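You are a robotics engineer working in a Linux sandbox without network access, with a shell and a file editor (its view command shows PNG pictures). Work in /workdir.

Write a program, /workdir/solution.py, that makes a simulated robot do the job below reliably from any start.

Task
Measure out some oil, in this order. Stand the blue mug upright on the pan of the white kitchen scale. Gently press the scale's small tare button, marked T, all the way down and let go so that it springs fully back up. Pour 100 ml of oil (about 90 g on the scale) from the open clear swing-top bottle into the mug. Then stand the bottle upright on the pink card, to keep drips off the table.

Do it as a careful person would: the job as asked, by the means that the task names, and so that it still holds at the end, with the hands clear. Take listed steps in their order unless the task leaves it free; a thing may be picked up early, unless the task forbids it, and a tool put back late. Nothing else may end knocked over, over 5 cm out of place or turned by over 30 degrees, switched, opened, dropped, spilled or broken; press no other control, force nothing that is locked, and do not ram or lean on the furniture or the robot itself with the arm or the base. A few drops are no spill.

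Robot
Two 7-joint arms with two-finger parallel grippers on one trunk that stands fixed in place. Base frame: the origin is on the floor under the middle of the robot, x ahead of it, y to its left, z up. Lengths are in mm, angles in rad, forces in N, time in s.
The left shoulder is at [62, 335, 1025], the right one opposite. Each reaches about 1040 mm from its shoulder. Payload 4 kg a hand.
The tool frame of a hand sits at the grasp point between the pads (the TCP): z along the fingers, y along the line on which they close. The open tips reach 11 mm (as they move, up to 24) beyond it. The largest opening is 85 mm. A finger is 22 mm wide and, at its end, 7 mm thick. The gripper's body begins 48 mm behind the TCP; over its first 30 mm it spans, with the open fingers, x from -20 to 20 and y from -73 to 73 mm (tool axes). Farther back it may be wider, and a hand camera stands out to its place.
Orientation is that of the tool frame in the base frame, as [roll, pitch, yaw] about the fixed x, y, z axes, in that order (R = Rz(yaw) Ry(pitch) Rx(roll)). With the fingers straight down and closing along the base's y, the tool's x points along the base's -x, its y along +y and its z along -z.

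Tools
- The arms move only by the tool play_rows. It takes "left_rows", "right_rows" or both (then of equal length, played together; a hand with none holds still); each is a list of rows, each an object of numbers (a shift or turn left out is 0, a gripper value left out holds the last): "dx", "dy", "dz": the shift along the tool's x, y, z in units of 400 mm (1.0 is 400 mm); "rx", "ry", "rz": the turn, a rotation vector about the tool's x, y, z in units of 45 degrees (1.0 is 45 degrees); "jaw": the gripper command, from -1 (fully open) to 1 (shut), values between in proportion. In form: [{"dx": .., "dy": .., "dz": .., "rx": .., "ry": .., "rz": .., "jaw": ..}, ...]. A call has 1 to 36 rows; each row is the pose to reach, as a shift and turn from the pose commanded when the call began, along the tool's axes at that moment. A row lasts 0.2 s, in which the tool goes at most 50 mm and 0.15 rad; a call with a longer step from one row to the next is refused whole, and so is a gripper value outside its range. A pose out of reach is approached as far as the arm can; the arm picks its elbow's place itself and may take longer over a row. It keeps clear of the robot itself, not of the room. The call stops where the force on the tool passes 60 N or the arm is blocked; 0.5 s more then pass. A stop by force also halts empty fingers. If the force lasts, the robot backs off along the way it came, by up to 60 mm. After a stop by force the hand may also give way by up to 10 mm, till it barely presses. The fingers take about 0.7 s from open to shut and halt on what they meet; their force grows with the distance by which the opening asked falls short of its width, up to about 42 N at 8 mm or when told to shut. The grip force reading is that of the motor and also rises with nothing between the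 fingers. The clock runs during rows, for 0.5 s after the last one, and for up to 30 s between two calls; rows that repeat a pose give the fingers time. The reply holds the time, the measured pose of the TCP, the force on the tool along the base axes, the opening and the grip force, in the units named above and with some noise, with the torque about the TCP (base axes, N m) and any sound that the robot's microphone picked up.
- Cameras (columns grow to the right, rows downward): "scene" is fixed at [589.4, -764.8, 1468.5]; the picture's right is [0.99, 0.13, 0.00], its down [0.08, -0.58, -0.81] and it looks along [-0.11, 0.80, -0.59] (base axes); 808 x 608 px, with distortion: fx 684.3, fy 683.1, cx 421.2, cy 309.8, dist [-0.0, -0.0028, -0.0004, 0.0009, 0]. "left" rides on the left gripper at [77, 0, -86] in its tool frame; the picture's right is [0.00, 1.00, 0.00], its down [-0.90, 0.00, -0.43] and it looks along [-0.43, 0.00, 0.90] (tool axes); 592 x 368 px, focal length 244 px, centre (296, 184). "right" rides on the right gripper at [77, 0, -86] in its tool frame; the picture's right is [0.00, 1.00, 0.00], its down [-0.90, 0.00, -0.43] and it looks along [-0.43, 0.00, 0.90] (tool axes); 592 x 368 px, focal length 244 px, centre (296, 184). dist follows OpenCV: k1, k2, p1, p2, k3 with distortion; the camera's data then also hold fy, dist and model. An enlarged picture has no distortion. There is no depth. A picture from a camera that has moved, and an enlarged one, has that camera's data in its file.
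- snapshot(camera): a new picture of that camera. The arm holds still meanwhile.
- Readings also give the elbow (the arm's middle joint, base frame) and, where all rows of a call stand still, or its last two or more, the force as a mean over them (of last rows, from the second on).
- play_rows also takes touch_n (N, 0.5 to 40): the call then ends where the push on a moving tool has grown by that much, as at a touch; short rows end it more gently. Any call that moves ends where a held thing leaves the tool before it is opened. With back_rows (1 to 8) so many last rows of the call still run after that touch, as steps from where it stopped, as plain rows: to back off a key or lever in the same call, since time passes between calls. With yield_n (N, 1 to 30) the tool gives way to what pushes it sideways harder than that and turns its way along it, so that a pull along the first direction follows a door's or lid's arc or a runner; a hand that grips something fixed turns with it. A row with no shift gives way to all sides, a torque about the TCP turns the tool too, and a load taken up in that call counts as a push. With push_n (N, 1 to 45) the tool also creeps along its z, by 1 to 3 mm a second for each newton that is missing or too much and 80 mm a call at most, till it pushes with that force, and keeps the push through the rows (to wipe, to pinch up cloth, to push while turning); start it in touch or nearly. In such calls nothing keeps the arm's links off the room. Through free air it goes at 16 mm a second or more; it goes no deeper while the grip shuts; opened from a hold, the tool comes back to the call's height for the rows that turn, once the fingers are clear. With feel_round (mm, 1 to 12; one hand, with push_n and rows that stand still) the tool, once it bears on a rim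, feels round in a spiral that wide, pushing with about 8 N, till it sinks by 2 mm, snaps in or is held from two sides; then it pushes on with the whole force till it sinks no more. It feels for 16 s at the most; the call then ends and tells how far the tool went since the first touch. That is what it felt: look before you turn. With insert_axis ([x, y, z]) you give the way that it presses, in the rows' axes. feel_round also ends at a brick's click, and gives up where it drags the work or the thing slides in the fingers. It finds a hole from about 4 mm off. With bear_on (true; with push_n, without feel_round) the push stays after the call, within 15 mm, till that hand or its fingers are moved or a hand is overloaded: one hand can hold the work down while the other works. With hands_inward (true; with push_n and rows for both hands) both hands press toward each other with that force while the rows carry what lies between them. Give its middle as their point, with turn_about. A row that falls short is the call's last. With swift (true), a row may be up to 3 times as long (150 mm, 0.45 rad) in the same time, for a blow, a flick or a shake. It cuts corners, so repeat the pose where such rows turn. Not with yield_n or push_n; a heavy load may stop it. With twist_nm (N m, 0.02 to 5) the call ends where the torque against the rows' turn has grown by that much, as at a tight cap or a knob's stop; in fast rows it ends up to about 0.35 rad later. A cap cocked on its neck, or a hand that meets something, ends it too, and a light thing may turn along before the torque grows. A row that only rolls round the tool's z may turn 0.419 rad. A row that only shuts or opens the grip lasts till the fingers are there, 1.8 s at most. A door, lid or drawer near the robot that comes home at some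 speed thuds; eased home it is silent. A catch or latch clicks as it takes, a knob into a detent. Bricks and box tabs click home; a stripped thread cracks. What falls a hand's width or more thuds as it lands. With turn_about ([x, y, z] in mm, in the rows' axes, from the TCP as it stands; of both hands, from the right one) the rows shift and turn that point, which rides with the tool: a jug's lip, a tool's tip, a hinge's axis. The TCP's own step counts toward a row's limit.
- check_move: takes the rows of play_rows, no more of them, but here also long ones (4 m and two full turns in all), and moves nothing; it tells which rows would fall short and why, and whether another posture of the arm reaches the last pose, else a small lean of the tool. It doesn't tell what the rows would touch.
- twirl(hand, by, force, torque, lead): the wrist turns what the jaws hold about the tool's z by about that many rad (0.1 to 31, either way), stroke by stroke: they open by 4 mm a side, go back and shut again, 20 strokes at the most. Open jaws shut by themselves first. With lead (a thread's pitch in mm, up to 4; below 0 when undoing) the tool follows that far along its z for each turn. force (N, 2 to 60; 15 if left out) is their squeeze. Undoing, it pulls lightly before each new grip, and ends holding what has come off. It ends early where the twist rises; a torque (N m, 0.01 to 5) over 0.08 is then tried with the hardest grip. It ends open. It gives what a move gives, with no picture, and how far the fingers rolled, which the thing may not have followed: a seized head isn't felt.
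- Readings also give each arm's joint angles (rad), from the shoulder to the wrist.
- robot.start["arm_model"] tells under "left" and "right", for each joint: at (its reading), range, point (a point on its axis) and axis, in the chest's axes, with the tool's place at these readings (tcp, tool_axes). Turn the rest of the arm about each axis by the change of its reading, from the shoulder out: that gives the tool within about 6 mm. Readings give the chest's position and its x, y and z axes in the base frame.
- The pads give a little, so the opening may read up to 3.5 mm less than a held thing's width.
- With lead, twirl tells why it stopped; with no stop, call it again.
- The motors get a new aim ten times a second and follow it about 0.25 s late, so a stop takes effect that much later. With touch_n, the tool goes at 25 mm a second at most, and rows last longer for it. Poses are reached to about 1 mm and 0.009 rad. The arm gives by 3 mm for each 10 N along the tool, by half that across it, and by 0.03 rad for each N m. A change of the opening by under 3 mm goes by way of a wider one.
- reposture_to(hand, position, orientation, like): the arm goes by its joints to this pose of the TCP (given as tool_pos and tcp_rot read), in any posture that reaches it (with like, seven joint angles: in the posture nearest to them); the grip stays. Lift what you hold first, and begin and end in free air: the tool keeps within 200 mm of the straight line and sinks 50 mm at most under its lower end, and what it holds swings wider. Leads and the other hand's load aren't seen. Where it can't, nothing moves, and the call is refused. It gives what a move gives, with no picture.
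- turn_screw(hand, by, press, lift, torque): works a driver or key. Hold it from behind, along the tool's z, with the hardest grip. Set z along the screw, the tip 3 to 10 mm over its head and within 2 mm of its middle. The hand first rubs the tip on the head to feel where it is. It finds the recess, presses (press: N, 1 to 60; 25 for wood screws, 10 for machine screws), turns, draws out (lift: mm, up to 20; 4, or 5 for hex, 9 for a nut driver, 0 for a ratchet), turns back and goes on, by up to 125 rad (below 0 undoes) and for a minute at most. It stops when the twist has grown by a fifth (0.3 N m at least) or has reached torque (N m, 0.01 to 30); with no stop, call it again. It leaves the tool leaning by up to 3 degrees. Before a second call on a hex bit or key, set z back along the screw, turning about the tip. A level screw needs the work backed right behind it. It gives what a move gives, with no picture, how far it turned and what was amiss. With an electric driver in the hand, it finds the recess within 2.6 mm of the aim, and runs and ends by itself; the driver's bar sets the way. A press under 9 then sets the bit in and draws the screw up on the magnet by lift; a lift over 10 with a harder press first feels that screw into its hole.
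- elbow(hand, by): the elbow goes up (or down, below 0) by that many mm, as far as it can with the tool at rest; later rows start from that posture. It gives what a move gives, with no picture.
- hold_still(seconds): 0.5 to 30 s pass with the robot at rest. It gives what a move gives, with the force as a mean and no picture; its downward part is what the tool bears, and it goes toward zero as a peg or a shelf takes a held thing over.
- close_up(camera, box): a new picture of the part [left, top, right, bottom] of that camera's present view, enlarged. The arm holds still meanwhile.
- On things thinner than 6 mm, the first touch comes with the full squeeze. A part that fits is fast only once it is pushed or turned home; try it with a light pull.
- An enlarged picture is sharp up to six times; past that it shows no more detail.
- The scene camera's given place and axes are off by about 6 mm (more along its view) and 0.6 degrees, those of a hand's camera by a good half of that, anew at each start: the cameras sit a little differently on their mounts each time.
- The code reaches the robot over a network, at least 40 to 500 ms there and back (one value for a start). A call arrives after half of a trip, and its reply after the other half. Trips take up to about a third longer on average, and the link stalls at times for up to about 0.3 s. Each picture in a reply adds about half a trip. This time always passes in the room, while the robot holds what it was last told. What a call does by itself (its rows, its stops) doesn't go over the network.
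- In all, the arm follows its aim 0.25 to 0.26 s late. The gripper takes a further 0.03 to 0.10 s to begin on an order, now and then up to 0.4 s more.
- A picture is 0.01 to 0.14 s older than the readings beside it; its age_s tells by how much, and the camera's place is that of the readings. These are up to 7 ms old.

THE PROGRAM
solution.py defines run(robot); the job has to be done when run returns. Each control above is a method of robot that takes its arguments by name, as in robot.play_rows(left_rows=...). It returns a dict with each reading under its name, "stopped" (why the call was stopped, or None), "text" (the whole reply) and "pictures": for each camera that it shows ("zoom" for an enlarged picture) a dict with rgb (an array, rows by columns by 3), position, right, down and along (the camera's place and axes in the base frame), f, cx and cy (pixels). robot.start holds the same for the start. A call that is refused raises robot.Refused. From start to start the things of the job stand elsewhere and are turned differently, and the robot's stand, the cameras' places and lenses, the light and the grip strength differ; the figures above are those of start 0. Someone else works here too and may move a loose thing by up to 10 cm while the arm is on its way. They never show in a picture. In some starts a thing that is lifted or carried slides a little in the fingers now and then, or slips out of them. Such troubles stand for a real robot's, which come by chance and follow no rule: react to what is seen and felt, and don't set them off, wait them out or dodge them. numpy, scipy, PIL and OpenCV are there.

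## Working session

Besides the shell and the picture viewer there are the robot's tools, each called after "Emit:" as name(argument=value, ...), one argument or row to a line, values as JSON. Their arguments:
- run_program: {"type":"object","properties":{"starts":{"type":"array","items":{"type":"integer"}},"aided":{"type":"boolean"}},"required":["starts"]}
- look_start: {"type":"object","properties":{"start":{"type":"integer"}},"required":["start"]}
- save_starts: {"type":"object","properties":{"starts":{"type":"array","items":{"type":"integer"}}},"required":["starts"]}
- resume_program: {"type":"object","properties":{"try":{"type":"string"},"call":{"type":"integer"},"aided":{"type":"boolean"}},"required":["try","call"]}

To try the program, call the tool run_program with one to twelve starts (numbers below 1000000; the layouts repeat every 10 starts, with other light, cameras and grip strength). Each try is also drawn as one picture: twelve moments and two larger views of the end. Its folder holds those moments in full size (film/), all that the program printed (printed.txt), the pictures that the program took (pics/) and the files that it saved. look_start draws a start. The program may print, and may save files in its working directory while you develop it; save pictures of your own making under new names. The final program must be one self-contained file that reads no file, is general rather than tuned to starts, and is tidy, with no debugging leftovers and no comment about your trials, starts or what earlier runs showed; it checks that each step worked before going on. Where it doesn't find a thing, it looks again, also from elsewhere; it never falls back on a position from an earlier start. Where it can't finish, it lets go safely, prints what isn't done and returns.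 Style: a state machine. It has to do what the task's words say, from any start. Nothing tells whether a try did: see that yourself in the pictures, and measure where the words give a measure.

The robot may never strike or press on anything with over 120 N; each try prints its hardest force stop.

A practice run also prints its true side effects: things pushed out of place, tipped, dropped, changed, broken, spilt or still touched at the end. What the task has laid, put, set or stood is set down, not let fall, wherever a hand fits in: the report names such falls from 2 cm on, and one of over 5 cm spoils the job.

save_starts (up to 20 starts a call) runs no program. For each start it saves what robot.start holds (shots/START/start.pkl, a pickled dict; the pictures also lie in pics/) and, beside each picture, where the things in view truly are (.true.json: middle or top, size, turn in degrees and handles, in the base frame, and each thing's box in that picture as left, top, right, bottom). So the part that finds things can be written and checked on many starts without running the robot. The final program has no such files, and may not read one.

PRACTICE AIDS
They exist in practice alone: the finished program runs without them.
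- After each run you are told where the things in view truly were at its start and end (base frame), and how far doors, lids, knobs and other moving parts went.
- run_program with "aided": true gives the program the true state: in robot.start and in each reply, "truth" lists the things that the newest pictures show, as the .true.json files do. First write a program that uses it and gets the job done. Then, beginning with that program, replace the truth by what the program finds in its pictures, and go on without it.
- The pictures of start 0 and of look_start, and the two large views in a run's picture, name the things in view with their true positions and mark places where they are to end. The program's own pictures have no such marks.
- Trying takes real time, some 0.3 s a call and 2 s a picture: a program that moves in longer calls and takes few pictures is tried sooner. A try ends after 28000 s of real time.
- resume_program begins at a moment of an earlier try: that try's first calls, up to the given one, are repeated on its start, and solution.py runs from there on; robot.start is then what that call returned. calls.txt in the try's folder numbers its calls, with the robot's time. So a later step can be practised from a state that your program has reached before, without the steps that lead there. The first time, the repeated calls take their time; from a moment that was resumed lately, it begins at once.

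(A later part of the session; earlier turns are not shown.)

```bash
cd /workdir && cat src/a_head* src/b_geom* src/c_arm*
```

```text
"""Measure out 100 ml of oil: mug on the scale, tare, pour, bottle on the card.

The right hand stands the mug on the pan and the left hand presses the tare
button. The left hand takes the bottle by its neck; if it stands too far off, the
right hand first brings it nearer. The bottle is too heavy to tilt by its neck
alone, so the right hand props its body while the left hand's camera reads the
display.

Lengths are in mm, forces in N and angles in degrees; joint angles are in rad.
"""
import itertools
import warnings
from collections import Counter
from functools import cache, cached_property, partial
from typing import NamedTuple

import cv2
import numpy as np
from scipy import ndimage, sparse
from scipy.sparse.csgraph import dijkstra
from scipy.spatial import cKDTree
from scipy.spatial.transform import Rotation

warnings.filterwarnings("ignore", message="Gimbal lock")

UP = np.array([0.0, 0.0, 1.0])
SIDES = ("left", "right")

# The things, as seen from their own foot.
TABLE = 800.0                       # height of the table top
SCALE_SIZE = (220.0, 170.0)         # from the display's edge to the back, and across
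PAN_TOP = TABLE + 18
BUTTON_TOP = PAN_TOP + 3
BUTTON_AT = (-86.0, -55.0)          # from the scale's middle, toward its back and its left
DISPLAY_AT = (-86.0, 0.0)
PAN_AT = (18.0, 0.0)
CARD_SIZE = (127.0, 76.0)
MUG_RADIUS, MUG_HEIGHT = 39.0, 95.0
HANDLE_REACH, HANDLE_TOP = 77.0, 82.0
BOTTLE_RADIUS, BOTTLE_HEIGHT = 48.5, 260.0
OIL_RADIUS, OIL_LEVEL, OIL_GRAMS_PER_MM = 45.0, 123.0, 5.8


class Trouble(Exception):
    """A step did not go as it should."""


def need(found, name):
    if found is None:
        raise Trouble(f"{name} was not seen")
    return found


# ---------------------------------------------------------------- geometry

def unit(vector):
    vector = np.asarray(vector, float)
    return vector / np.linalg.norm(vector)


def sin(degrees):
    return np.sin(np.radians(degrees))


def cos(degrees):
    return np.cos(np.radians(degrees))


def level(heading):
    """The level unit vector with this heading."""
    return np.stack([cos(heading), sin(heading), 0.0 * np.asarray(heading)], axis=-1)


def heading_of(vector):
    return float(np.degrees(np.arctan2(vector[1], vector[0])))


def wrapped(degrees):
    return (degrees + 180.0) % 360.0 - 180.0


def at_height(point, z):
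    return np.array([point[0], point[1], z], float)


def apart(a, b):
    """The distance of two points, seen from above."""
    return float(np.hypot(a[0] - b[0], a[1] - b[1]))


def axes(z, x):
    """Tool axes with the fingers along z and the camera on the side of x."""
    z = unit(z)
    x = unit(x - z * (x @ z))
    return np.column_stack([x, np.cross(z, x), z])


def leaning(heading, lean, camera=1):
    """Fingers down and leaning toward the heading; the camera ahead (1) or behind (-1)."""
    return axes(level(heading) * sin(lean) - UP * cos(lean), camera * level(heading))


def lying(heading):
    """Fingers level along the heading, the camera on top."""
    return axes(level(heading), UP)


class Pose(NamedTuple):
    p: np.ndarray
    R: np.ndarray

    def shifted(self, shift):
        return Pose(self.p + shift, self.R)

    def raised(self, mm):
        return self.shifted(UP * mm)

    def backed(self, mm):
        return self.shifted(-self.R[:, 2] * mm)

    def turn_to(self, other):
        return Rotation.from_matrix(self.R.T @ other.R).as_rotvec()

    def line_to(self, other, step=30.0, turn=6.0):
        """Evenly spaced poses up to the other one, this one left out."""
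        whole = self.turn_to(other)
        count = int(np.ceil(max(1, np.linalg.norm(other.p - self.p) / step,
                                np.degrees(np.linalg.norm(whole)) / turn)))
        return [Pose(self.p + (other.p - self.p) * share,
                     self.R @ Rotation.from_rotvec(whole * share).as_matrix())
                for share in np.arange(1, count + 1) / count]


# ---------------------------------------------------------------- the robot

class Arm:
    """The kinematics of one arm."""

    def __init__(self, start, side):
        model = start["arm_model"][side]
        chest = np.array(start["chest axes"]).T
        origin = np.array(start["chest position"])
        self.zero = np.array(model["at"])
        self.low, self.high = np.array(model["range"]).T
        self.points = np.array(model["point"]) @ chest.T + origin
        self.axes = np.array([unit(chest @ axis) for axis in model["axis"]])
        self.tool = Pose(chest @ model["tcp"] + origin,
                         Rotation.from_matrix(chest @ np.array(model["tool_axes"]).T).as_matrix())

    def reach(self, point):
        """How far out from the shoulder a point is."""
        return apart(point, self.points[1])

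    def forward(self, joints):
        """The tool's pose and the Jacobian, with 300 mm counted as one radian."""
        turns = Rotation.from_rotvec(self.axes * (joints - self.zero)[:, None]).as_matrix()
        R, shift = np.eye(3), np.zeros(3)
        points, directions = np.zeros((7, 3)), np.zeros((7, 3))
        for i, turn in enumerate(turns):
            points[i], directions[i] = R @ self.points[i] + shift, R @ self.axes[i]
            R = R @ turn
            shift = points[i] - R @ self.points[i]
        pose = Pose(R @ self.tool.p + shift, R @ self.tool.R)
        return pose, np.vstack([np.cross(directions, pose.p - points).T / 300, directions.T])

    def solve(self, pose, like):
        """Joint angles near the given ones that reach the pose, or None."""
        joints = np.array(like, float)
        for _ in range(30):
            now, jacobian = self.forward(joints)
            error = np.r_[(pose.p - now.p) / 300, now.R @ now.turn_to(pose)]
            if np.linalg.norm(error) < 2e-3:
                return joints
            step = jacobian.T @ np.linalg.solve(jacobian @ jacobian.T + 1e-3 * np.eye(6), error)
            joints = np.clip(joints + step * min(1, 0.5 / np.abs(step).max()), self.low, self.high)
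        return None

    def room(self, poses, like):
        """How far, in rad, the joints stay from their limits and a straight elbow; -1 out of reach."""
        least = np.inf
        for pose in poses:
            like = self.solve(pose, like)
            if like is None:
                return -1.0
            least = min(least, (like - self.low).min(), (self.high - like).min(), abs(like[3]) - 0.3)
        return least


class Rig:
    """The robot, with the newest readings and the poses its hands were last told."""

    MOST_ROWS = 36

    def __init__(self, robot):
        self.robot = robot
        self.readings = robot.start
        self.arms = {side: Arm(robot.start, side) for side in SIDES}
        self.told = {side: self.pose(side) for side in SIDES}
        self.holds = {}             # the opening of each hand that holds something
        self.cameras = {}           # the calibration of each hand's camera

    def call(self, name, **arguments):
        try:
            reply = getattr(self.robot, name)(**arguments)
        except self.robot.Refused as refusal:
            raise Trouble(f"{name} was refused: {refusal}") from refusal
        if "left_tool_pos" in reply:
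            self.readings = reply
        return reply

    def read(self, side, name):
        return np.array(self.readings[f"{side}_{name}"], float)

    def pose(self, side):
        return Pose(self.read(side, "tool_pos"),
                    Rotation.from_euler("xyz", self.read(side, "tcp_rot")).as_matrix())

    def load(self, side):
        """The downward force on a resting hand, as a mean."""
        self.call("hold_still", seconds=0.8)
        self.check_holds()
        return -self.read(side, "mean force")[2]

    def room(self, side, poses):
        return self.arms[side].room(poses, self.read(side, "joint angles"))

    def rows(self, side, poses, jaw):
        origin = self.told[side]
        grip = {} if jaw is None else {"jaw": jaw}
        return [dict(zip(("dx", "dy", "dz", "rx", "ry", "rz"),
                         np.r_[origin.R.T @ (pose.p - origin.p) / 400,
                               origin.turn_to(pose) / (np.pi / 4)].tolist()), **grip)
                for pose in poses]

    def play(self, paths, jaw=None, give=10.0, **options):
        """Play a path for one hand or both; True if a touch that was asked for ended it.

        A hand may end up to `give` off its aim, and farther where a load makes the arms sag.
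        """
        give = max(give, 35.0) if self.holds else give
        for first in range(0, max(map(len, paths.values())), self.MOST_ROWS):
            parts = {side: path[first:first + self.MOST_ROWS] for side, path in paths.items()}
            rows = {f"{side}_rows": self.rows(side, part, jaw) for side, part in parts.items()}
            stopped = self.call("play_rows", **rows, **options)["stopped"]
            short = []
            for side, part in parts.items():
                self.told[side], now = part[-1], self.pose(side)
                if (stopped or np.linalg.norm(now.p - part[-1].p) > give
                        or np.linalg.norm(now.turn_to(part[-1])) > give / 140):
                    self.told[side] = now
                    short.append(side)
            self.check_holds()
            if stopped and "as much as was asked" in stopped:
                return True
            if stopped:
                raise Trouble(stopped)
            if short:
                raise Trouble(f"the {short[0]} hand fell short of its aim")
        return False

    def check_holds(self):
        for side, width in list(self.holds.items()):
            if self.read(side, "width") < 0.6 * width:
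                del self.holds[side]
                raise Trouble(f"what the {side} hand held has slipped out of it")

    def move(self, side, pose, step=30.0, settle=1, **options):
        path = self.told[side].line_to(pose, step)
        return self.play({side: path + [pose] * settle}, **options)

    def move_both(self, poses, **options):
        paths = {side: self.told[side].line_to(pose) for side, pose in poses.items()}
        length = max(map(len, paths.values())) + 2
        self.play({side: path + path[-1:] * (length - len(path)) for side, path in paths.items()}, **options)

    def grip(self, side, jaw):
        self.play({side: [self.told[side]]}, jaw=jaw, give=35)

    def reposture(self, side, pose, like):
        joints = self.arms[side].solve(pose, like)
        reply = self.call("reposture_to", hand=side, position=pose.p.tolist(),
                          orientation=Rotation.from_matrix(pose.R).as_euler("xyz").tolist(),
                          like=[float(angle) for angle in (like if joints is None else joints)])
        self.told[side] = pose
        if reply["stopped"] or np.linalg.norm(self.pose(side).p - pose.p) > 10:
            self.told[side] = self.pose(side)
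            raise Trouble(f"the {side} arm did not get to its new posture")

    def look(self, side):
        """A picture from a hand's camera, corrected as far as the camera has been calibrated."""
        view = View(self.call("snapshot", camera=side)["pictures"][side], self.pose(side))
        return self.cameras[side].apply(view) if side in self.cameras else view

    def zoom(self, side, point, reach):
        """An enlarged picture of what lies within reach of a point."""
        camera = self.cameras[side]
        box = camera.box(self.pose(side), point, reach)
        return camera.apply(View(self.call("close_up", camera=side, box=box)["pictures"]["zoom"]))
```

```bash
cd /workdir && cat src/g_job*
```

```text
# ---------------------------------------------------------------- poses

# Joint angles that name an arm's postures: fingers down, and fingers level.
STEEP = {"left": (0.2, 0.4, 0.0, 1.0, 0.0, 1.1, 0.0), "right": (0.0, 0.4, 0.0, 1.0, 0.0, 1.1, 0.0)}
LYING = {"left": (-0.9, 1.2, -1.2, 1.5, -0.8, 0.5, 2.1), "right": (0.46, 0.91, -0.18, 1.58, -0.65, -1.1, 0.5)}

OPEN, SHUT = -1.0, 1.0
WORKPLACE = np.array([700.0, -50.0, TABLE]), (450, 560)     # the middle and reach of what the hands survey
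NEARBY = (120, 120)                 # how far to look for a thing that may have been moved
HIGH = TABLE + 430                  # a hand this high is above everything on the table
MUG_GRIP, MUG_LEAN, MUG_LIFT = 68.0, 20.0, 48.0
BESIDE_PAN = (18.0, -148.0)         # from the scale's middle, where the mug is touched down
NECK_GRIP, BOTTLE_LIFT = 241.0, 28.0
POUR_HEADING = -75.0                # the way the bottle tips
NECK_HEADING = POUR_HEADING + 15    # the left hand's fingers on the neck as it pours
NECK_HEADINGS = {"left": (-60, -70, -50, -80, -40, -90, -30, -100), "right": (20, 10, 30, 0, 40, -10, 50, -20)}
HANDOVER_AT = (175.0, -85.0)        # from the scale's middle, where the bottle changes hands
LIFT_REACH = {"left": 845.0, "right": 805.0}    # farther out, an arm bears only part of the bottle
OIL_GRAMS, MOST_TILT = 90, 96.0
STREAM_GRAMS = 3                    # the scale reads this much more until the stream first breaks
NECK_WIDTH = 35.0
MOST_SLIDE = 3.5                    # in the fingers; after more than this a thing is gripped anew
SHUT_TIPS = 23.5                    # how far the shut fingers reach beyond the grasp point
PRESS_FORCE = 4.0                   # well over what the button's spring bears at its stop


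def best_of(options, name):
    """The best of (merit, ...) tuples, less its merit; earlier ones are liked a little better."""
    usable = [(merit - 0.025 * place, choice) for place, (merit, *choice) in enumerate(options) if merit > 0]
    if not usable:
        raise Trouble(f"there is no free {name}")
    return max(usable, key=lambda option: option[0])[1]


def vantage(side, point):
    """A high pose from which the hand's camera has the point in view."""
    across = max(point[1] + 200, 200) if side == "left" else min(point[1] - 60, -200)
    return Pose(np.array([np.clip(point[0] - 240, 240, 720), across, HIGH]), leaning(0, 33))


def pour_poses(mug, tilt, gap=0.0):
    """Both hands' poses for a tilt of the bottle; the lip comes over the mug as it tips."""
    ahead = level(POUR_HEADING)
    axis, under = cos(tilt) * UP + sin(tilt) * ahead, cos(tilt) * ahead - sin(tilt) * UP
    across = np.cross(axis, under)
    lip = at_height(mug - ahead * (8 + 200 * max(0, 1 - sin(tilt) / sin(75))),
                    TABLE + max(150, 80 + 215 * cos(tilt) + BOTTLE_RADIUS * sin(tilt)))
    base = lip - 12 * under - BOTTLE_HEIGHT * axis
    turn = NECK_HEADING - POUR_HEADING
    prop = axes((across * cos(20) - axis * sin(20)) * cos(8) + under * sin(8), -under)
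    return {"left": Pose(base + NECK_GRIP * axis, axes(under * cos(turn) + across * sin(turn), axis)),
            "right": Pose(base + 45 * axis + (BOTTLE_RADIUS + gap) * under - 11 * prop[:, 0], prop)}


# ---------------------------------------------------------------- the job

class Job:
    """The job as a state machine: each state is a method that returns the next state."""

    MOST_TROUBLES, MOST_VISITS = 9, 30

    def __init__(self, robot):
        self.rig = Rig(robot)
        self.scale = self.mug = self.bottle = self.card = self.clutter = None
        self.postures = dict.fromkeys(SIDES)
        self.tilt = None            # of the bottle, while the right hand props it
        self.flow_tilt = None       # at which the oil last ran
        self.mug_heading = None     # of the right hand as it stands the mug down
        self.grams = 0
        self.tared = self.poured = False
        self.troubles = 0

    def run(self):
        state, visits = self.survey, Counter()
        while state is not None:
            name = state.__name__
            visits[name] += 1
            try:
                if visits[name] > self.MOST_VISITS:
                    self.troubles = self.MOST_TROUBLES
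                    raise Trouble("no headway")
                state = state()
            except Trouble as trouble:
                print(f"Trouble in {name}: {trouble}")
                self.troubles += 1
                self.let_go()
                go_on = self.troubles < self.MOST_TROUBLES and not self.rig.holds
                state = self.survey if go_on else self.give_up

    # ------------------------------------------------------------ what is known

    @property
    def mug_stands_on_pan(self):
        return (self.mug is not None and self.mug.foot[2] == PAN_TOP
                and apart(self.mug.foot, self.scale.point(PAN_AT)) < 30)

    @property
    def bottle_stands_on_card(self):
        return self.bottle is not None and self.card is not None and apart(self.bottle, self.card) < 25

    @property
    def carrier(self):
        """The hand that is to take the bottle."""
        handed_over = apart(self.bottle, self.scale.point(HANDOVER_AT)) < 60
        return "left" if handed_over or self.rig.arms["left"].reach(self.bottle) < LIFT_REACH["left"] else "right"

    def next_step(self):
        if not self.mug_stands_on_pan:
            return self.take_mug
        if not self.tared:
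            return self.tare
        if not (self.poured and self.bottle_stands_on_card):
            return self.take_bottle
        return self.finish

    # ------------------------------------------------------------ states

    def survey(self):
        """Sweep both hand cameras over the table, on other lanes after each trouble."""
        rig = self.rig
        lanes = {side: y + (0, -70, 70)[self.troubles % 3] for side, y in zip(SIDES, (210, -210))}

        def stop(side, x):
            R = leaning(0, np.interp(x, (260, 740), (30, 50)))
            return Pose(np.array([x, lanes[side], HIGH + 114]) - R @ CAMERA_AT, R)

        if not any(self.postures.values()):
            rig.move_both({side: Pose(np.array([380, 1.4 * lanes[side], HIGH]), rig.told[side].R)
                           for side in SIDES}, give=100)
        for side in SIDES:
            self.steepen(side, stop(side, 740))
        sweeps = {side: [] for side in SIDES}
        for x in range(740, 259, -80):
            rig.move_both({side: stop(side, x) for side in SIDES})
            for side in SIDES:
                sweeps[side].append(rig.look(side))
        for side, sweep in sweeps.items():
            if side not in rig.cameras:
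                rig.cameras[side] = Calibration(sweep)
                sweeps[side] = [rig.cameras[side].apply(view) for view in sweep]

        views = sweeps["left"] + sweeps["right"]
        self.scale = need(find_scale(views, *WORKPLACE), "the scale")
        self.mug = need(find_mug(views, self.scale.middle, (90, 70)) or find_mug(views, *WORKPLACE), "the mug")
        self.bottle = need(find_bottle(views, *WORKPLACE, self.grams), "the bottle")
        self.note_card(views)
        self.clutter = Clutter(sweeps.values(), self.mug, self.bottle)
        return self.next_step()

    def take_mug(self):
        """Look twice on the way to the mug, and begin anew if it has been moved."""
        rig = self.rig
        self.steepen("left", vantage("left", self.scale.middle))
        grasp, self.mug_heading = self.choose_mug_grasp()
        for distance in (177, 82):
            rig.move("right", grasp.backed(distance), settle=2)
            before = self.mug
            self.mug = need(find_mug([rig.look("right")], before.foot, NEARBY), "the mug")
            if apart(self.mug.foot, before.foot) > 20 or abs(wrapped(self.mug.handle - before.handle)) > 20:
                rig.move("right", grasp.backed(177))
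                return self.take_mug
            grasp = Pose(self.mug.foot + UP * MUG_GRIP, grasp.R)
        self.grasp("right", grasp, 2 * MUG_RADIUS, TABLE + MUG_GRIP + MUG_LIFT, touch=4)
        return self.bring_mug

    def bring_mug(self):
        """Carry the mug beside the scale, and feel on the table whether it has slid in the fingers."""
        rig = self.rig
        self.note_scale()
        foot = self.scale.point(BESIDE_PAN, TABLE)
        goal = Pose(foot + UP * (MUG_GRIP + MUG_LIFT), leaning(self.mug_heading, MUG_LEAN))
        turn = self.mug_heading - heading_of(rig.told["right"].R[:, 2])
        self.carry("right", self.clutter.widest_way(rig.told["right"], goal, MUG_RADIUS + 15, scale_fence(self.scale)))
        self.mug = Mug(foot, wrapped(self.mug.handle + turn))
        if self.lower("right") > MOST_SLIDE:
            self.release("right")
            return self.take_mug
        return self.place_mug

    def place_mug(self):
        rig = self.rig
        self.note_scale()
        foot = self.scale.point(PAN_AT)
        for place in (self.mug.foot, foot):
            over = Pose(at_height(place, TABLE + MUG_GRIP + MUG_LIFT), rig.told["right"].R)
            rig.move("right", over, step=14, settle=2)
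        self.set_down("right", PAN_TOP)
        self.mug = need(find_mug([rig.look("right")], foot, (40, 40)), "the mug on the pan")
        self.steepen("right", vantage("right", self.bottle))
        return self.next_step()

    def tare(self):
        rig = self.rig
        R = leaning(self.scale.heading - 10, 0)
        above = Pose(self.scale.point(BUTTON_AT, BUTTON_TOP + 140), R)
        self.steepen("left", above.raised(120))
        rig.move("left", above, settle=2)
        button = need(find_button(rig.look("left"), self.scale, 25), "the tare button")
        self.scale = self.scale.with_button_at(button)
        touch = Pose(button + UP * SHUT_TIPS, R)
        rig.grip("left", SHUT)
        rig.move("left", touch.raised(8), step=20, settle=2)
        rest = rig.load("left")
        rig.move("left", touch.raised(-4), step=1, touch_n=1.5)
        while rest - rig.load("left") < PRESS_FORCE:
            if rig.told["left"].p[2] < touch.p[2] - 10:
                raise Trouble("the tare button was not felt")
            rig.move("left", rig.told["left"].raised(-1.2))
        rig.move("left", touch.raised(15), step=4)
        rig.move("left", above, settle=2)
        rig.grip("left", OPEN)
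        for shift in ((0, 0, 0), (-35, 0, 0), (-35, 45, 0), (0, 45, 40)):
            rig.move("left", above.shifted(shift))
            grams = self.read_scale("left")
            if grams is not None:
                break
        if need(grams, "the display") > 1:
            return self.tare
        self.tared = True
        self.steepen("left", vantage("left", self.scale.middle))
        return self.next_step()

    def take_bottle(self):
        """Look twice on the way to the bottle, and begin anew if it has been moved."""
        rig, side = self.rig, self.carrier
        for other in SIDES:
            if other != side and self.postures[other] is LYING:
                rig.move(other, self.lying_rest(other))
        self.lay(side)
        grasp = self.choose_neck_grasp(side)
        for distance, height in ((150, 50), (105, 0)):
            rig.move(side, grasp.backed(distance).raised(height), settle=2)
            before = self.bottle
            self.bottle = need(find_bottle([rig.look(side)], before, NEARBY, self.grams), "the bottle")
            if apart(self.bottle, before) > 25:
                rig.move(side, grasp.backed(150).raised(50))
                return self.take_bottle
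            grasp = Pose(self.bottle + UP * NECK_GRIP, grasp.R)
        self.grasp(side, grasp, NECK_WIDTH, self.carrying(side, grasp).p[2], touch=2)
        if side == "right":
            return self.hand_over
        return self.place_bottle if self.poured else self.bring_bottle

    def hand_over(self):
        foot, heading = self.choose_place("right", self.scale.point(HANDOVER_AT, TABLE), 24)
        self.carry("right", self.bottle_way("right", foot, heading))
        self.set_down("right")
        self.bottle = foot
        return self.next_step()

    def bring_bottle(self):
        """Carry the bottle beside the scale, and feel on the table whether it has slid in the fingers."""
        self.bottle = at_height(pour_poses(self.mug.foot, 0)["left"].p, TABLE)
        self.carry("left", self.bottle_way("left", self.bottle, NECK_HEADING))
        if self.lower("left") > MOST_SLIDE:
            self.release("left")
            return self.take_bottle
        return self.prop_bottle

    def prop_bottle(self):
        """Set the right hand's shut fingers under the bottle's body, and tip it to short of pouring."""
        rig = self.rig
        self.lay("right")
        rig.move("left", pour_poses(self.mug.foot, 0)["left"], step=6)
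        rig.move("right", self.prop_ready(), jaw=SHUT)
        rig.move("right", pour_poses(self.mug.foot, 0, gap=25)["right"], step=15)
        self.tilt = 0.0
        rig.move("right", pour_poses(self.mug.foot, 0)["right"], step=4)
        self.tip_to(58)
        if rig.load("left") > 10:
            raise Trouble("the bottle does not rest on the right hand")
        view = rig.zoom("left", self.mug.foot + UP * MUG_HEIGHT, 90)
        self.mug = need(find_mug([view], self.mug.foot, (12, 12)), "the mug under the bottle")
        self.tip_to(74)
        button = find_button(rig.look("left"), self.scale, 15)
        if button is not None:
            self.scale = self.scale.with_button_at(button)
        return self.weigh

    def weigh(self):
        """Read the scale until it is steady; tipping back moves any glare off the display."""
        before = None
        for _ in range(12):
            self.rig.call("hold_still", seconds=1.5)
            grams = self.read_scale("left")
            if grams is None:
                self.tip_to(max(self.tilt - 4, 50))
            elif before is not None and abs(grams - before) <= 1:
                break
            before = grams
        else:
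            raise Trouble("the display cannot be read")
        if grams > self.grams + 40 or grams < self.grams - 15:
            raise Trouble(f"the display shows {grams} g, which cannot be the oil")
        self.grams = grams
        self.poured = grams >= OIL_GRAMS - 3
        return self.right_bottle if self.poured else self.pour

    def pour(self):
        """Tip on in small steps, holding the flow to a rate that falls as the amount is neared."""
        rig = self.rig
        self.tip_to(max(self.tilt, 74) if self.flow_tilt is None else self.flow_tilt - 0.6)
        aim = OIL_GRAMS + (STREAM_GRAMS if self.grams < 2 else 0)
        then, rate, misses = rig.readings["t"], 0.0, 0
        while (missing := aim - self.grams) > rate / 2 and misses < 2:
            if self.tilt > MOST_TILT:
                raise Trouble("no oil arrives in the mug")
            wanted = np.clip(missing / 6, 1.0, 4.5)
            step = 0.6 if self.grams < 2 else np.clip((wanted - rate) * 0.09, -1.2, 0.4)
            self.tip_to(self.tilt + (step if misses == 0 else 0.2))
            grams, now = self.read_scale("left"), rig.readings["t"]
            if grams is None or not -10 <= grams - self.grams <= 15 * (now - then):
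                misses += 1
                continue
            if grams < self.grams - 1:
                aim = OIL_GRAMS
            rate = max(grams - self.grams, 0) / (now - then)
            self.grams, then, misses = grams, now, 0
        self.flow_tilt = self.tilt
        self.tip_to(self.tilt - 7, step=3)
        return self.weigh

    def right_bottle(self):
        self.unprop()
        return self.place_bottle

    def place_bottle(self):
        rig = self.rig
        self.steepen("right", vantage("right", self.card))
        self.note_card([rig.look("right")])
        way = self.bottle_way("left", self.card, NECK_HEADING - 20)
        self.carry("left", [pose for pose in way if apart(pose.p, self.card) > 170])
        self.bottle = at_height(rig.told["left"].p, TABLE)
        self.note_card([rig.look("right")])
        foot, heading = self.choose_place("left", self.card, 8)
        self.carry("left", self.bottle_way("left", foot, heading))
        self.set_down("left")
        self.bottle = need(find_bottle([rig.look("left")], foot, (40, 40), self.grams), "the bottle on the card")
        rig.move("left", self.lying_rest("left"))
        self.note_card([rig.look("right")])
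        return self.next_step()

    def finish(self):
        print(f"Done: {self.grams} g of oil are in the mug, and the bottle stands on the card.")

    def give_up(self):
        placed = self.scale is not None and self.mug_stands_on_pan
        steps = {"standing the mug on the scale": placed, "taring": self.tared,
                 f"pouring ({self.grams} g so far)": self.poured,
                 "standing the bottle on the card": self.poured and self.bottle_stands_on_card}
        print("Not done:", "; ".join(name for name, done in steps.items() if not done) or "the last check")

    # ------------------------------------------------------------ choices

    def choose_mug_grasp(self):
        """The grasp beside the handle that leaves the arm most room, and the heading to end with."""
        def option(offset):
            grasp = Pose(self.mug.foot + UP * MUG_GRIP, leaning(self.mug.handle + offset, MUG_LEAN))
            heading = np.clip(offset - 35, 0, 80)
            end = Pose(self.scale.point(PAN_AT, PAN_TOP + MUG_GRIP), leaning(heading, MUG_LEAN))
            path = self.through("right", grasp.backed(177), grasp, end, end.backed(110))
            return self.merit("right", path), grasp, heading
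        return best_of(map(option, (10, -10, 30, -25, 45, 155, 135, 175)), "grasp on the mug")

    def choose_neck_grasp(self, side):
        def option(heading):
            grasp = Pose(self.bottle + UP * NECK_GRIP, lying(heading))
            path = self.through(side, grasp.backed(150).raised(50), grasp.backed(105), grasp, grasp.raised(BOTTLE_LIFT))
            return self.merit(side, path), grasp
        return best_of(map(option, NECK_HEADINGS[side]), "grasp on the bottle")[0]

    def choose_place(self, side, middle, reach):
        """The spot within reach of a point that has most room for the bottle, and the hand's heading there."""
        spots = flat_grid(middle, (reach, reach), 4.0).reshape(-1, 3)
        room = self.clutter.body_room(spots, BOTTLE_RADIUS, scale_fence(self.scale)).clip(max=20)
        foot = spots[np.argmax(room - 0.3 * np.linalg.norm(spots - middle, axis=1))]

        def option(heading):
            end = Pose(foot + UP * NECK_GRIP, lying(heading))
            return self.merit(side, self.through(side, end, end.backed(120))), foot, heading
        return best_of(map(option, NECK_HEADINGS[side]), "place for the bottle")

    def through(self, side, *poses):
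        return [pose for a, b in itertools.pairwise((self.rig.told[side], *poses))
                for pose in a.line_to(b, step=40, turn=15)]

    def merit(self, side, path):
        """Up to 1 for a path that keeps well off the joints' limits and the clutter; below 0 if it cannot."""
        return min(1, self.rig.room(side, path) / 0.35 - 0.01, (self.clutter.path_room(path[len(path) // 4:]) + 10) / 45)

    # ------------------------------------------------------------ skills

    def note_scale(self):
        """Follow the scale if it has been moved."""
        scale = find_scale([self.rig.look("left")], self.scale.middle, (240, 220))
        if scale is not None and apart(scale.middle, self.scale.middle) > 15:
            self.scale = scale

    def note_card(self, views):
        """Find the card, or keep its last known place while something hides it."""
        around, reach = WORKPLACE if self.card is None else (self.card, (190, 190))
        card = find_card(views, around, reach, self.bottle)
        self.card = need(self.card if card is None else card, "the card")

    def read_scale(self, side):
        return read_display(self.rig.zoom(side, self.scale.point(DISPLAY_AT), 50), self.scale)

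    def lying_rest(self, side):
        if side == "right":
            return Pose(np.array([640, -200, HIGH - 30]), lying(10))
        return Pose(self.scale.point((-115, 345), HIGH - 40), lying(NECK_HEADING))

    def steepen(self, side, pose):
        """Bring a hand to a high pose with its fingers down."""
        rig = self.rig
        if self.postures[side] is STEEP:
            if rig.told[side].p[2] < HIGH - 170:
                rig.move(side, Pose(at_height(rig.told[side].p, HIGH - 150), rig.told[side].R))
            rig.move(side, pose, settle=2)
            return
        if self.postures[side] is LYING:
            rig.move(side, self.lying_rest(side), give=60)
        rig.reposture(side, pose, STEEP[side])
        self.postures[side] = STEEP

    def lay(self, side):
        """Bring an arm into the posture with its fingers level."""
        if self.postures[side] is not LYING:
            self.rig.reposture(side, self.lying_rest(side), LYING[side])
            self.postures[side] = LYING

    def grasp(self, side, pose, width, height, touch):
        """Close in along the fingers, grip, lift to a height, and check that the thing came along."""
        rig = self.rig
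        rig.move(side, pose.backed(80), step=10)
        if rig.move(side, pose, step=5, settle=2, touch_n=touch):
            raise Trouble("the fingers met something on their way in")
        rig.grip(side, SHUT)
        if abs(rig.read(side, "width") - width) > 6:
            raise Trouble(f"the {side} hand closed on {rig.read(side, 'width'):.0f} mm, not {width:.0f}")
        rig.holds[side] = rig.read(side, "width")
        rig.move(side, Pose(at_height(pose.p, height), pose.R), step=6, settle=6)
        if rig.load(side) < 1.5:
            raise Trouble(f"the {side} hand has lifted no weight")

    def carry(self, side, way):
        if way:
            self.rig.play({side: way + way[-1:] * 2})

    def carrying(self, side, pose):
        """A pose on the neck, raised as far as the arm can raise the bottle there."""
        beyond = self.rig.arms[side].reach(pose.p) - LIFT_REACH[side]
        return Pose(at_height(pose.p, TABLE + NECK_GRIP + np.interp(beyond, (0, 25), (BOTTLE_LIFT, 15))), pose.R)

    def bottle_way(self, side, foot, heading):
        goal = self.carrying(side, Pose(foot, lying(heading)))
        way = self.clutter.widest_way(self.rig.told[side], goal, BOTTLE_RADIUS, scale_fence(self.scale))
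        return [self.carrying(side, pose) for pose in way]

    def lower(self, side, onto=TABLE):
        """Lower the held thing until it is borne; tell how much sooner than expected that was."""
        rig = self.rig
        grip, press = (MUG_GRIP, 1.0) if self.postures[side] is STEEP else (NECK_GRIP, 3.0)
        lowest = Pose(at_height(rig.told[side].p, onto + grip - 8), rig.told[side].R)
        weight = rig.load(side)
        for _ in range(4):
            if rig.move(side, lowest, step=2, touch_n=2):
                rig.move(side, rig.told[side].raised(-press))
            if rig.load(side) < weight - 1.2:
                return rig.pose(side).p[2] - onto - grip
        raise Trouble(f"nothing bears what the {side} hand holds")

    def set_down(self, side, onto=TABLE):
        self.lower(side, onto)
        self.release(side)

    def release(self, side):
        self.rig.holds.pop(side, None)
        self.rig.grip(side, OPEN)
        self.rig.move(side, self.rig.told[side].backed(110), step=12, settle=2)

    def prop_ready(self):
        return pour_poses(self.mug.foot, 0, gap=25)["right"].backed(110).raised(60)

    def tip_to(self, tilt, step=2.0):
        tilts = np.linspace(self.tilt, tilt, int(abs(tilt - self.tilt) // step) + 2)[1:]
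        for part in np.array_split(tilts, len(tilts) // 15 + 1):
            poses = [pour_poses(self.mug.foot, angle) for angle in part]
            self.rig.play({side: [pose[side] for pose in poses] for side in SIDES}, give=25)
            self.tilt = part[-1]

    def unprop(self):
        """Tip the bottle back upright and take the right hand from under it."""
        if "left" in self.rig.holds:
            self.tip_to(0)
            self.rig.move("right", pour_poses(self.mug.foot, 0, gap=25)["right"], step=8)
        self.tilt = None
        self.rig.move("right", self.prop_ready(), step=15)
        self.rig.grip("right", OPEN)

    def let_go(self):
        """After a trouble: stand down whatever is held, and take the hands away from it."""
        def free(side):
            if side in self.rig.holds:
                self.set_down(side)
            elif self.rig.told[side].p[2] < HIGH - 120:
                self.release(side)

        actions = [partial(free, side) for side in SIDES]
        for action in actions if self.tilt is None else [self.unprop, actions[0]]:
            try:
                action()
            except Trouble as trouble:
                print(f"Trouble while letting go: {trouble}")


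def run(robot):
    Job(robot).run()
```

```bash
cd /workdir && cat src/d_see* src/e_disp* 
```

```text
# ---------------------------------------------------------------- pictures

WOOD_TINT = np.exp([0.215, 0.0, -0.465])    # the table's colour where white is neutral
CAMERA_AT = np.array([77.0, 0.0, -86.0])    # in the tool's axes
FINGERTIP = np.array([11.0, 0.0, 11.0])     # between the open tips, on the camera's side
# Pairs of points just inside and outside an open fingertip's outline.
FINGER_EDGES = np.array([[(8.5, y, 9), (10.5, y, 11)] for y in np.linspace(44.5, 47.5, 8)]
                        + [[(x, 43.5, 11), (x, 41.5, 11)] for x in np.linspace(-8, 8, 8)])


def ramp(values, zero, one):
    return np.clip((values - zero) / (one - zero), 0, 1)


def mean_of_seen(values, share=0.6):
    """The mean along the last axis; NaN where too few of the values were in view."""
    seen = np.isfinite(values)
    mean = np.nansum(values, -1) / np.maximum(seen.sum(-1), 1)
    return np.where(seen.mean(-1) >= share, mean, np.nan)


def flat_grid(centre, half, step, heading=0.0):
    """Level points round a centre; columns run along the heading, rows to its left."""
    along, across = (np.arange(-size, size + 1e-6, step) for size in half)
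    return centre + along[None, :, None] * level(heading) + across[:, None, None] * level(heading + 90)


class View:
    """A picture with its camera, and the part of it that the open fingers leave clear."""

    def __init__(self, picture, tool=None):
        self.rgb = np.asarray(picture["rgb"], np.float32)
        self.position = np.asarray(picture["position"], float)
        self.R = np.column_stack([picture[key] for key in ("right", "down", "along")])
        self.K = np.array([[picture["f"], 0, picture["cx"]],
                           [0, picture.get("fy", picture["f"]), picture["cy"]],
                           [0, 0, 1]], float)
        if picture.get("dist") is not None:
            self.rgb = cv2.undistort(self.rgb, self.K, np.asarray(picture["dist"], float))
        self.clear = np.ones(self.rgb.shape[:2], bool)
        self.tool = tool
        if tool is not None:
            column, row = self.pixels(tool.p + tool.R @ FINGERTIP).astype(int)
            self.clear[row - 6:] = False
            self.clear[:row + 110, column - 76:column + 76] = True

    def pixels(self, points):
        """Columns and rows at which these points appear."""
        seen = (np.asarray(points, float) - self.position) @ self.R @ self.K.T
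        return seen[..., :2] / np.maximum(seen[..., 2:], 1e-6)

    def pixel_size(self, point):
        return np.linalg.norm(point - self.position) / self.K[0, 0]

    def sample(self, image, points):
        """An image of this view at a grid of points; NaN where they are out of view."""
        clear = self.clear if image.ndim == 2 else self.clear[..., None]
        grid = np.clip(self.pixels(points) - 0.5, -9, 9999).astype(np.float32)
        return cv2.remap(np.where(clear, image, np.nan).astype(np.float32), grid, None,
                         cv2.INTER_LINEAR, borderValue=(np.nan,) * 4)

    def round_about(self, feet, turns, radius, height):
        """Points on circles round upright axes; the turns count from the side facing the camera."""
        toward = self.position - feet
        facing = np.degrees(np.arctan2(toward[:, 1], toward[:, 0]))
        turns, radius, height = (part.ravel() for part in np.meshgrid(turns, radius, height))
        return feet[:, None] + level(facing[:, None] + turns) * radius[:, None] + UP * height[:, None]

    def beside(self, foot, radius, height):
        """An image that is 0 where an upright body shows, else 1."""
        body = self.round_about(foot[None], np.arange(0, 360, 10), radius, (0, height))[0]
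        hull = cv2.convexHull(self.pixels(body).clip(-999, 1999).astype(np.int32))
        return cv2.fillConvexPoly(np.ones(self.clear.shape, np.float32), hull, 0)

    @cached_property
    def tints(self):
        """Red and blue against green, as logarithms, and the brightness."""
        red, green, blue = np.moveaxis(np.log(cv2.GaussianBlur(self.rgb, (0, 0), 0.6) + 4), -1, 0)
        return red - green, blue - green, self.rgb.max(-1)

    @cached_property
    def shade(self):
        return -np.log(cv2.GaussianBlur(self.rgb[..., 1], (0, 0), 0.6) + 10)

    @cached_property
    def cool(self):
        """0 for wood, a half for white, 1 for the mug's blue."""
        red, blue, _ = self.tints
        return ramp(blue - red, -0.7, 0.7)

    @cached_property
    def blue(self):
        red, blue, light = self.tints
        return ramp(blue - red, 0.2, 0.7) * ramp(light, 25, 50)

    @cached_property
    def white(self):
        red, blue, light = self.tints
        return ramp(np.hypot(red, blue / 2), 0.13, 0.07) * ramp(light, 60, 100)

    @cached_property
    def pink(self):
        red, blue, light = self.tints
        return ramp(np.hypot(red - 0.14, (blue - 0.06) / 2.5), 0.11, 0.06) * ramp(light, 70, 110)

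    @cached_property
    def green(self):
        red, blue, _ = self.tints
        return ramp(red, 0.05, -0.1) * ramp(blue, -0.15, -0.35)

    @cached_property
    def amber(self):
        red, blue, light = self.tints
        return ramp(red + 0.3 * blue, 0.14, 0.3) * ramp(red, 1.0, 0.8) * ramp(light, 70, 110)


class Calibration:
    """A hand camera's colour cast, from the table, and its error of place, from the open fingertips."""

    def __init__(self, views):
        wood = np.median([np.median(view.rgb[view.clear], 0) for view in views], 0)
        self.gain = (WOOD_TINT * wood[1] / wood).astype(np.float32)
        self.sample = view = views[0]
        behind = np.max([other.rgb[..., 0] - other.rgb[..., 2] for other in views], 0)
        behind = ndimage.gaussian_filter(np.clip(behind / (wood[0] - wood[2]), 0, 1), 1.0)
        edges = np.concatenate([FINGER_EDGES, FINGER_EDGES * (1, -1, 1)])
        edges = view.tool.p + edges @ view.tool.R.T
        self.shift = np.zeros(3)
        for step in (2.0, 0.6, 0.2):
            shifts = self.shift + step * np.array(list(itertools.product(range(-6, 7), repeat=3)))
            pixels = view.pixels(edges - (shifts @ view.R.T)[:, None, None]) - 0.5
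            values = ndimage.map_coordinates(behind, (pixels[..., 1], pixels[..., 0]), order=1)
            self.shift = shifts[(values[..., 1] - values[..., 0]).sum(1).argmax()]

    def apply(self, view):
        view.rgb = view.rgb * self.gain
        view.position = view.position + view.R @ self.shift
        return view

    def box(self, tool, point, reach):
        """The part of the picture round a point, with the hand at the given pose."""
        view = self.sample
        point = view.tool.p + view.tool.R @ tool.R.T @ (point - tool.p)
        size, half = np.array(view.clear.shape[::-1]), reach / view.pixel_size(point)
        middle = np.clip(view.pixels(point), half, size - half)
        return np.r_[middle - half, middle + half].astype(int).tolist()


# ---------------------------------------------------------------- finding things

class Scale(NamedTuple):
    middle: np.ndarray
    heading: float                  # from the display toward the back

    def point(self, offset, z=PAN_TOP):
        return at_height(self.middle + offset[0] * level(self.heading)
                         + offset[1] * level(self.heading + 90), z)

    def with_button_at(self, button):
        return Scale(self.middle + button - self.point(BUTTON_AT, BUTTON_TOP), self.heading)


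class Mug(NamedTuple):
    foot: np.ndarray
    handle: float                   # heading of the handle


def overhead(views, layer, grid):
    """The median of what the views show at the points of a level grid; 0 where none does."""
    stack = np.array([view.sample(layer(view), grid) for view in views])
    count = np.isfinite(stack).sum(0)
    median = np.take_along_axis(np.sort(stack, 0), (count // 2)[None], 0)[0]
    return np.nan_to_num(median)


def scale_outline(views, around, reach):
    """Middle and lengthwise heading of a white rectangle as large as the scale, or None."""
    step = 2.0
    grid = flat_grid(at_height(around, PAN_TOP), reach, step)
    mask = ndimage.binary_closing(overhead(views, lambda view: view.white, grid) > 0.5, iterations=2)
    mask = ndimage.binary_opening(ndimage.binary_fill_holes(mask), iterations=4)
    best, least = None, 0.3
    for contour in cv2.findContours(mask.astype(np.uint8), cv2.RETR_EXTERNAL, cv2.CHAIN_APPROX_NONE)[0]:
        middle, sides, heading = cv2.minAreaRect(contour)
        if sides[0] < sides[1]:
            sides, heading = sides[::-1], heading + 90
        misfit = np.abs((np.array(sides) + 1) * step / SCALE_SIZE - 1).sum()
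        if misfit < least and cv2.contourArea(contour) > 0.7 * sides[0] * sides[1]:
            best, least = (grid[0, 0] + np.array([*middle, 0]) * step, heading), misfit
    return best


def dark_spot(view, around, reach):
    """The place near a point that looks most like the black tare button, and its contrast."""
    step = 0.5
    grid = flat_grid(at_height(around, BUTTON_TOP), (reach + 14, reach + 14), step)
    light = view.sample(view.tints[2], grid)
    if np.isnan(light).mean() > 0.5:
        return around, 0.0
    light = np.log(np.nan_to_num(light, nan=np.nanmedian(light)) + 20)
    radius = np.hypot(*np.mgrid[-26:27, -26:27]) * step
    disc, ring = (radius > 5) & (radius < 8.5), (radius > 10.5) & (radius < 13)
    contrast = cv2.filter2D(light, -1, ring / ring.sum() - disc / disc.sum())[28:-28, 28:-28]
    best = np.unravel_index(contrast.argmax(), contrast.shape)
    return grid[28:-28, 28:-28][best], contrast[best]


def find_button(view, scale, reach):
    button, contrast = dark_spot(view, scale.point(BUTTON_AT), reach)
    return button if contrast > 0.25 else None


def find_scale(views, around, reach):
    """The white scale, turned so that its button is where a dark spot shows; or None."""
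    found = scale_outline(views, around, reach)
    if found is None:
        return None
    scales = [Scale(found[0], wrapped(found[1] + turn)) for turn in (0, 180)]
    contrasts = [sum(dark_spot(view, scale.point(BUTTON_AT), 10)[1] for view in views) for scale in scales]
    return scales[np.argmax(contrasts)] if max(contrasts) > 0.25 else None


def find_card(views, around, reach, bottle):
    """The middle of the card, or None. The bottle may hide most of it; then the nearest fit counts."""
    def layer(view):
        return (2 * view.pink - 1) * view.beside(bottle, BOTTLE_RADIUS + 5, BOTTLE_HEIGHT)

    def fit(heading):
        sides = level(np.array([heading, heading + 90])).T
        out = (np.abs(flat_grid(np.zeros(3), (90, 90), step) @ sides) - np.array(CARD_SIZE) / 2).max(-1)
        card, margin = out < 0, (out > 6) & (out < 15)
        return (cv2.filter2D(pink, -1, card / card.sum())
                - cv2.filter2D(pink.clip(0), -1, 2 * margin / margin.sum()))

    step = 3.0
    grid = flat_grid(around, reach, step)
    pink = overhead(views, layer, grid)
    fits = np.max([fit(heading) for heading in range(0, 180, 6)], 0)
    best = (fits - 0.1 * np.linalg.norm(grid - around, axis=-1) / max(reach)).argmax()
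    return grid.reshape(-1, 3)[best] if fits.flat[best] > 0.08 else None


def search(likeness, hint, height, views, around, reach):
    """The foot at which an upright thing's likeness in the views is best, and that likeness.

    The search goes from coarse to fine, and only where a hint shows at the given height.
    """
    step, score = np.clip(max(reach) / 60, 2, 7), 0.0
    grid = flat_grid(around, reach, step)
    feet = grid[ndimage.uniform_filter(overhead(views, hint, grid + UP * height), int(40 / step)) > 0.35]
    for _ in range(3 if len(feet) else 0):
        scores = np.array([likeness(view, feet, max(step / 2, view.pixel_size(around))) for view in views])
        total = np.nansum(scores, 0) / np.maximum(np.isfinite(scores).sum(0), min(len(views), 3))
        around, score = feet[total.argmax()], total.max()
        feet, step = flat_grid(around, (2 * step, 2 * step), step / 3).reshape(-1, 3), step / 3
    return around, score


def mug_likeness(view, feet, blur):
    """A white inside within a rim that stands out in colour, with a blue handle or wall beside it."""
    def ring(layer, radius, height=MUG_HEIGHT - 0.5):
        return view.sample(layer, view.round_about(feet, np.arange(0, 360, 12), radius, height))
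    inner, rim, outer = (ring(view.cool, radius) for radius in (36.5 - blur, 38, 39.5 + blur))
    edge = mean_of_seen(ramp(np.abs(rim - inner) + np.abs(rim - outer), 0.03, 0.22))
    white = mean_of_seen(ramp(np.abs(inner - 0.5), 0.25, 0.1))
    return edge * white * ramp(mean_of_seen(ring(view.blue, 54, HANDLE_TOP), 0.4), 0, 0.02)


def find_mug(views, around, reach):
    """The mug, standing at the height of the point round which to look, or None."""
    foot, score = search(mug_likeness, lambda view: view.cool > 0.2, MUG_HEIGHT, views, around, reach)
    if score < 0.4:
        return None
    headings = np.arange(0, 360, 3.0)
    handle = foot + level(headings)[:, None] * np.arange(50, 69, 3.0)[:, None] + UP * HANDLE_TOP
    blue = mean_of_seen(overhead(views, lambda view: view.blue * view.beside(foot, MUG_RADIUS + 3, MUG_HEIGHT), handle))
    return Mug(foot, wrapped(headings[ndimage.gaussian_filter1d(blue, 2, mode="wrap").argmax()]))


def bottle_likeness(view, feet, blur, oil):
    """An evenly amber disc of oil, darker than the oil before it, with no amber behind it."""
    turns = np.arange(-180, 180, 10)

    def ring(layer, radius):
        return view.sample(layer, view.round_about(feet, turns, radius, oil))
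    inner, outer = (ring(view.shade, OIL_RADIUS + side * (1 + blur)) for side in (-1, 1))
    step = np.where(np.abs(turns) > 90, np.abs(inner - outer), inner - outer)
    edge = np.nan_to_num(np.clip(step / 0.12, -1.5, 1)).mean(1)
    amber = ramp(mean_of_seen(ring(view.amber, (18, 34))), 0.3, 0.7)
    even = ramp(mean_of_seen(ramp(np.abs(np.diff(ring(view.tints[0], 30))), 0.07, 0.025)), 0.35, 0.65)
    behind = mean_of_seen(ring(view.amber, OIL_RADIUS + 3 + blur)[:, np.abs(turns) > 130], 0.3)
    return (0.3 + 0.7 * edge) * amber * even * ramp(behind, 0.8, 0.15)


def find_bottle(views, around, reach, grams_out):
    """The foot of the standing bottle, or None."""
    oil = OIL_LEVEL - grams_out / OIL_GRAMS_PER_MM
    foot, score = search(partial(bottle_likeness, oil=oil), lambda view: view.amber, oil,
                         views, at_height(around, TABLE), reach)
    return foot if score > (0.55 if len(views) == 1 else 0.35) else None


# ---------------------------------------------------------------- reading the scale

# The display's type, a character to the millimetre.
TYPE = {"012345": """
...+####+... ....+##+.... ...+####+... ...+####+... ......++#+.. .+########+.
..+######+.. ..+#####.... ..########.. .+########.. .....+####.. .+########+.
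.+##+.+###.. .+######.... .###+.+###+. .###...###+. .....#####.. .###........
.+##...+##+. .##+.###.... .###...+###. +##+...+###. ....+#+###.. .###........
.+#+....##+. .+...###.... .......+###. ........##+. ...+##.###.. .###........
.+#+....###. .....###.... .......+##+. .......+##+. ...##..+##.. .###+##++...
.##+....###. .....###.... ......+###.. ....+####+.. ..+#+..+#+.. .#########..
.##+....###. .....##+.... .....+###+.. ....+###+... .+##...###.. .###+++###+.
.##+....###. .....##+.... ....+###+... .....++###+. .##+...###.. ........###.
.##+....###. .....##+.... ...+###..... ........###. +##....###+. ........###.
.##+....##+. .....##+.... ..+##+...... ..+.....###. ############ ........###.
.+##...+##+. .....###.... .+##+....... +##+....###. +########### +##+....###.
.+##+.+###.. ....+###+++. .###+++++++. .###+.+####. .......###.. .###+.+###+.
..#######+.. .##########. +##########. .+########.. .......###.. .+########..
...+####+... .##########. +##########. ..++####+... .......###.. ..++####+...
""", "6789g": """
...+####+... +##########. ...+####+... ..+#####+... ..#####++##+
..+#######.. +##########. .+########.. .+#######+.. .+###++####+
..###..###+. .+......###. .###...+##+. .+##..+###.. .###....###+
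.+##....++.. .......+##+. .###....###. .##+...+##+. +###....+##+
.+#+........ .......##+.. .###....###. .+#+....##+. +##+....+##+
.##+.+++.... ......+##... .+##+..+##+. .##+....###. +##+....+##+
.##+#####+.. .....+##+... ..+######+.. .###...+###. +##+....+##+
+####++###+. .....###.... ..+######+.. .+##+++####. .###....###+
.###...+###. ....+##+.... .+##+..+##+. ..+####+###. .###+..+###+
.##+....###. ....###..... .##+....###. ...+++..###. .+#########+
.##+....###. ...+###..... +##+....###. ........##+. ..+###+.+##+
.###....###. ...+##+..... +##+....###. .+++...+##+. ........+##+
.+##+..###+. ...###+..... .###...+###. .###+.+###.. .+++....###.
..+#######.. ...###...... .+########+. .+#######... .+###++###+.
...+####+... ...###...... ..+#####+... ..++###+.... ..+######+..
"""}


@cache
def glyph(name):
    """The ink of one character at 0.5 mm, with a blank edge above and below."""
    names = next(names for names in TYPE if name in names)
    lines = [line.split()[names.index(name)] for line in TYPE[names].strip().splitlines()]
    ink = np.pad(np.float32([[".+#".index(mark) for mark in line] for line in lines]), ((1, 1), (0, 0)))
    return cv2.GaussianBlur(cv2.resize(ink, None, fx=2, fy=2), (0, 0), 0.8)


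def read_digits(view, scale, count):
    """The number shown, if it has this many digits, else None. The text is centred."""
    step, play = (0.46 if count == 3 else 0.5), 18
    grid = flat_grid(scale.point(DISPLAY_AT), (90 * step, 44 * step), step, scale.heading - 90)[::-1]
    light = cv2.GaussianBlur(np.nan_to_num(view.sample(view.rgb[..., 1], grid), nan=255), (0, 0), 0.8)
    ink = cv2.morphologyEx(light, cv2.MORPH_BLACKHAT, np.ones((13, 13)))

    def fit(name, column, row):
        part = ink[row - play:row + play + 34, column - play:column + play + 24]
        return cv2.dilate(cv2.matchTemplate(part, glyph(name), cv2.TM_CCOEFF_NORMED), np.ones((3, 3)))

    def digit_fits(place):
        return np.array([fit(name, 72 - 12 * count + 24 * place, 23) for name in "0123456789"])

    digits = np.array([digit_fits(place) for place in range(count)])
    fits = np.array([*digits.max(1), fit("g", 85 + 12 * count, 31)])
    row, column = np.unravel_index(fits.sum(0).argmax(), fits.shape[1:])
    ranked = np.sort(digits[:, :, row, column], 1)
    if fits[:, row, column].min() < 0.7 or (ranked[:, -1] - ranked[:, -2]).min() < 0.02:
        return None
    if count == 1:                  # a faint digit, or glare that hides one, may come before it
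        glare = np.mean(light[row + 7:row + 37, column + 18:column + 42] > 245)
        if glare > 0.3 or digit_fits(-1)[:, row, column].max() > 0.55:
            return None
    return int("".join(map(str, digits[:, :, row, column].argmax(1))))


def read_display(view, scale):
    """The grams on the display, or None where they can't be read."""
    readings = (read_digits(view, scale, count) for count in (3, 2, 1))
    return next((grams for grams in readings if grams is not None), None)
```

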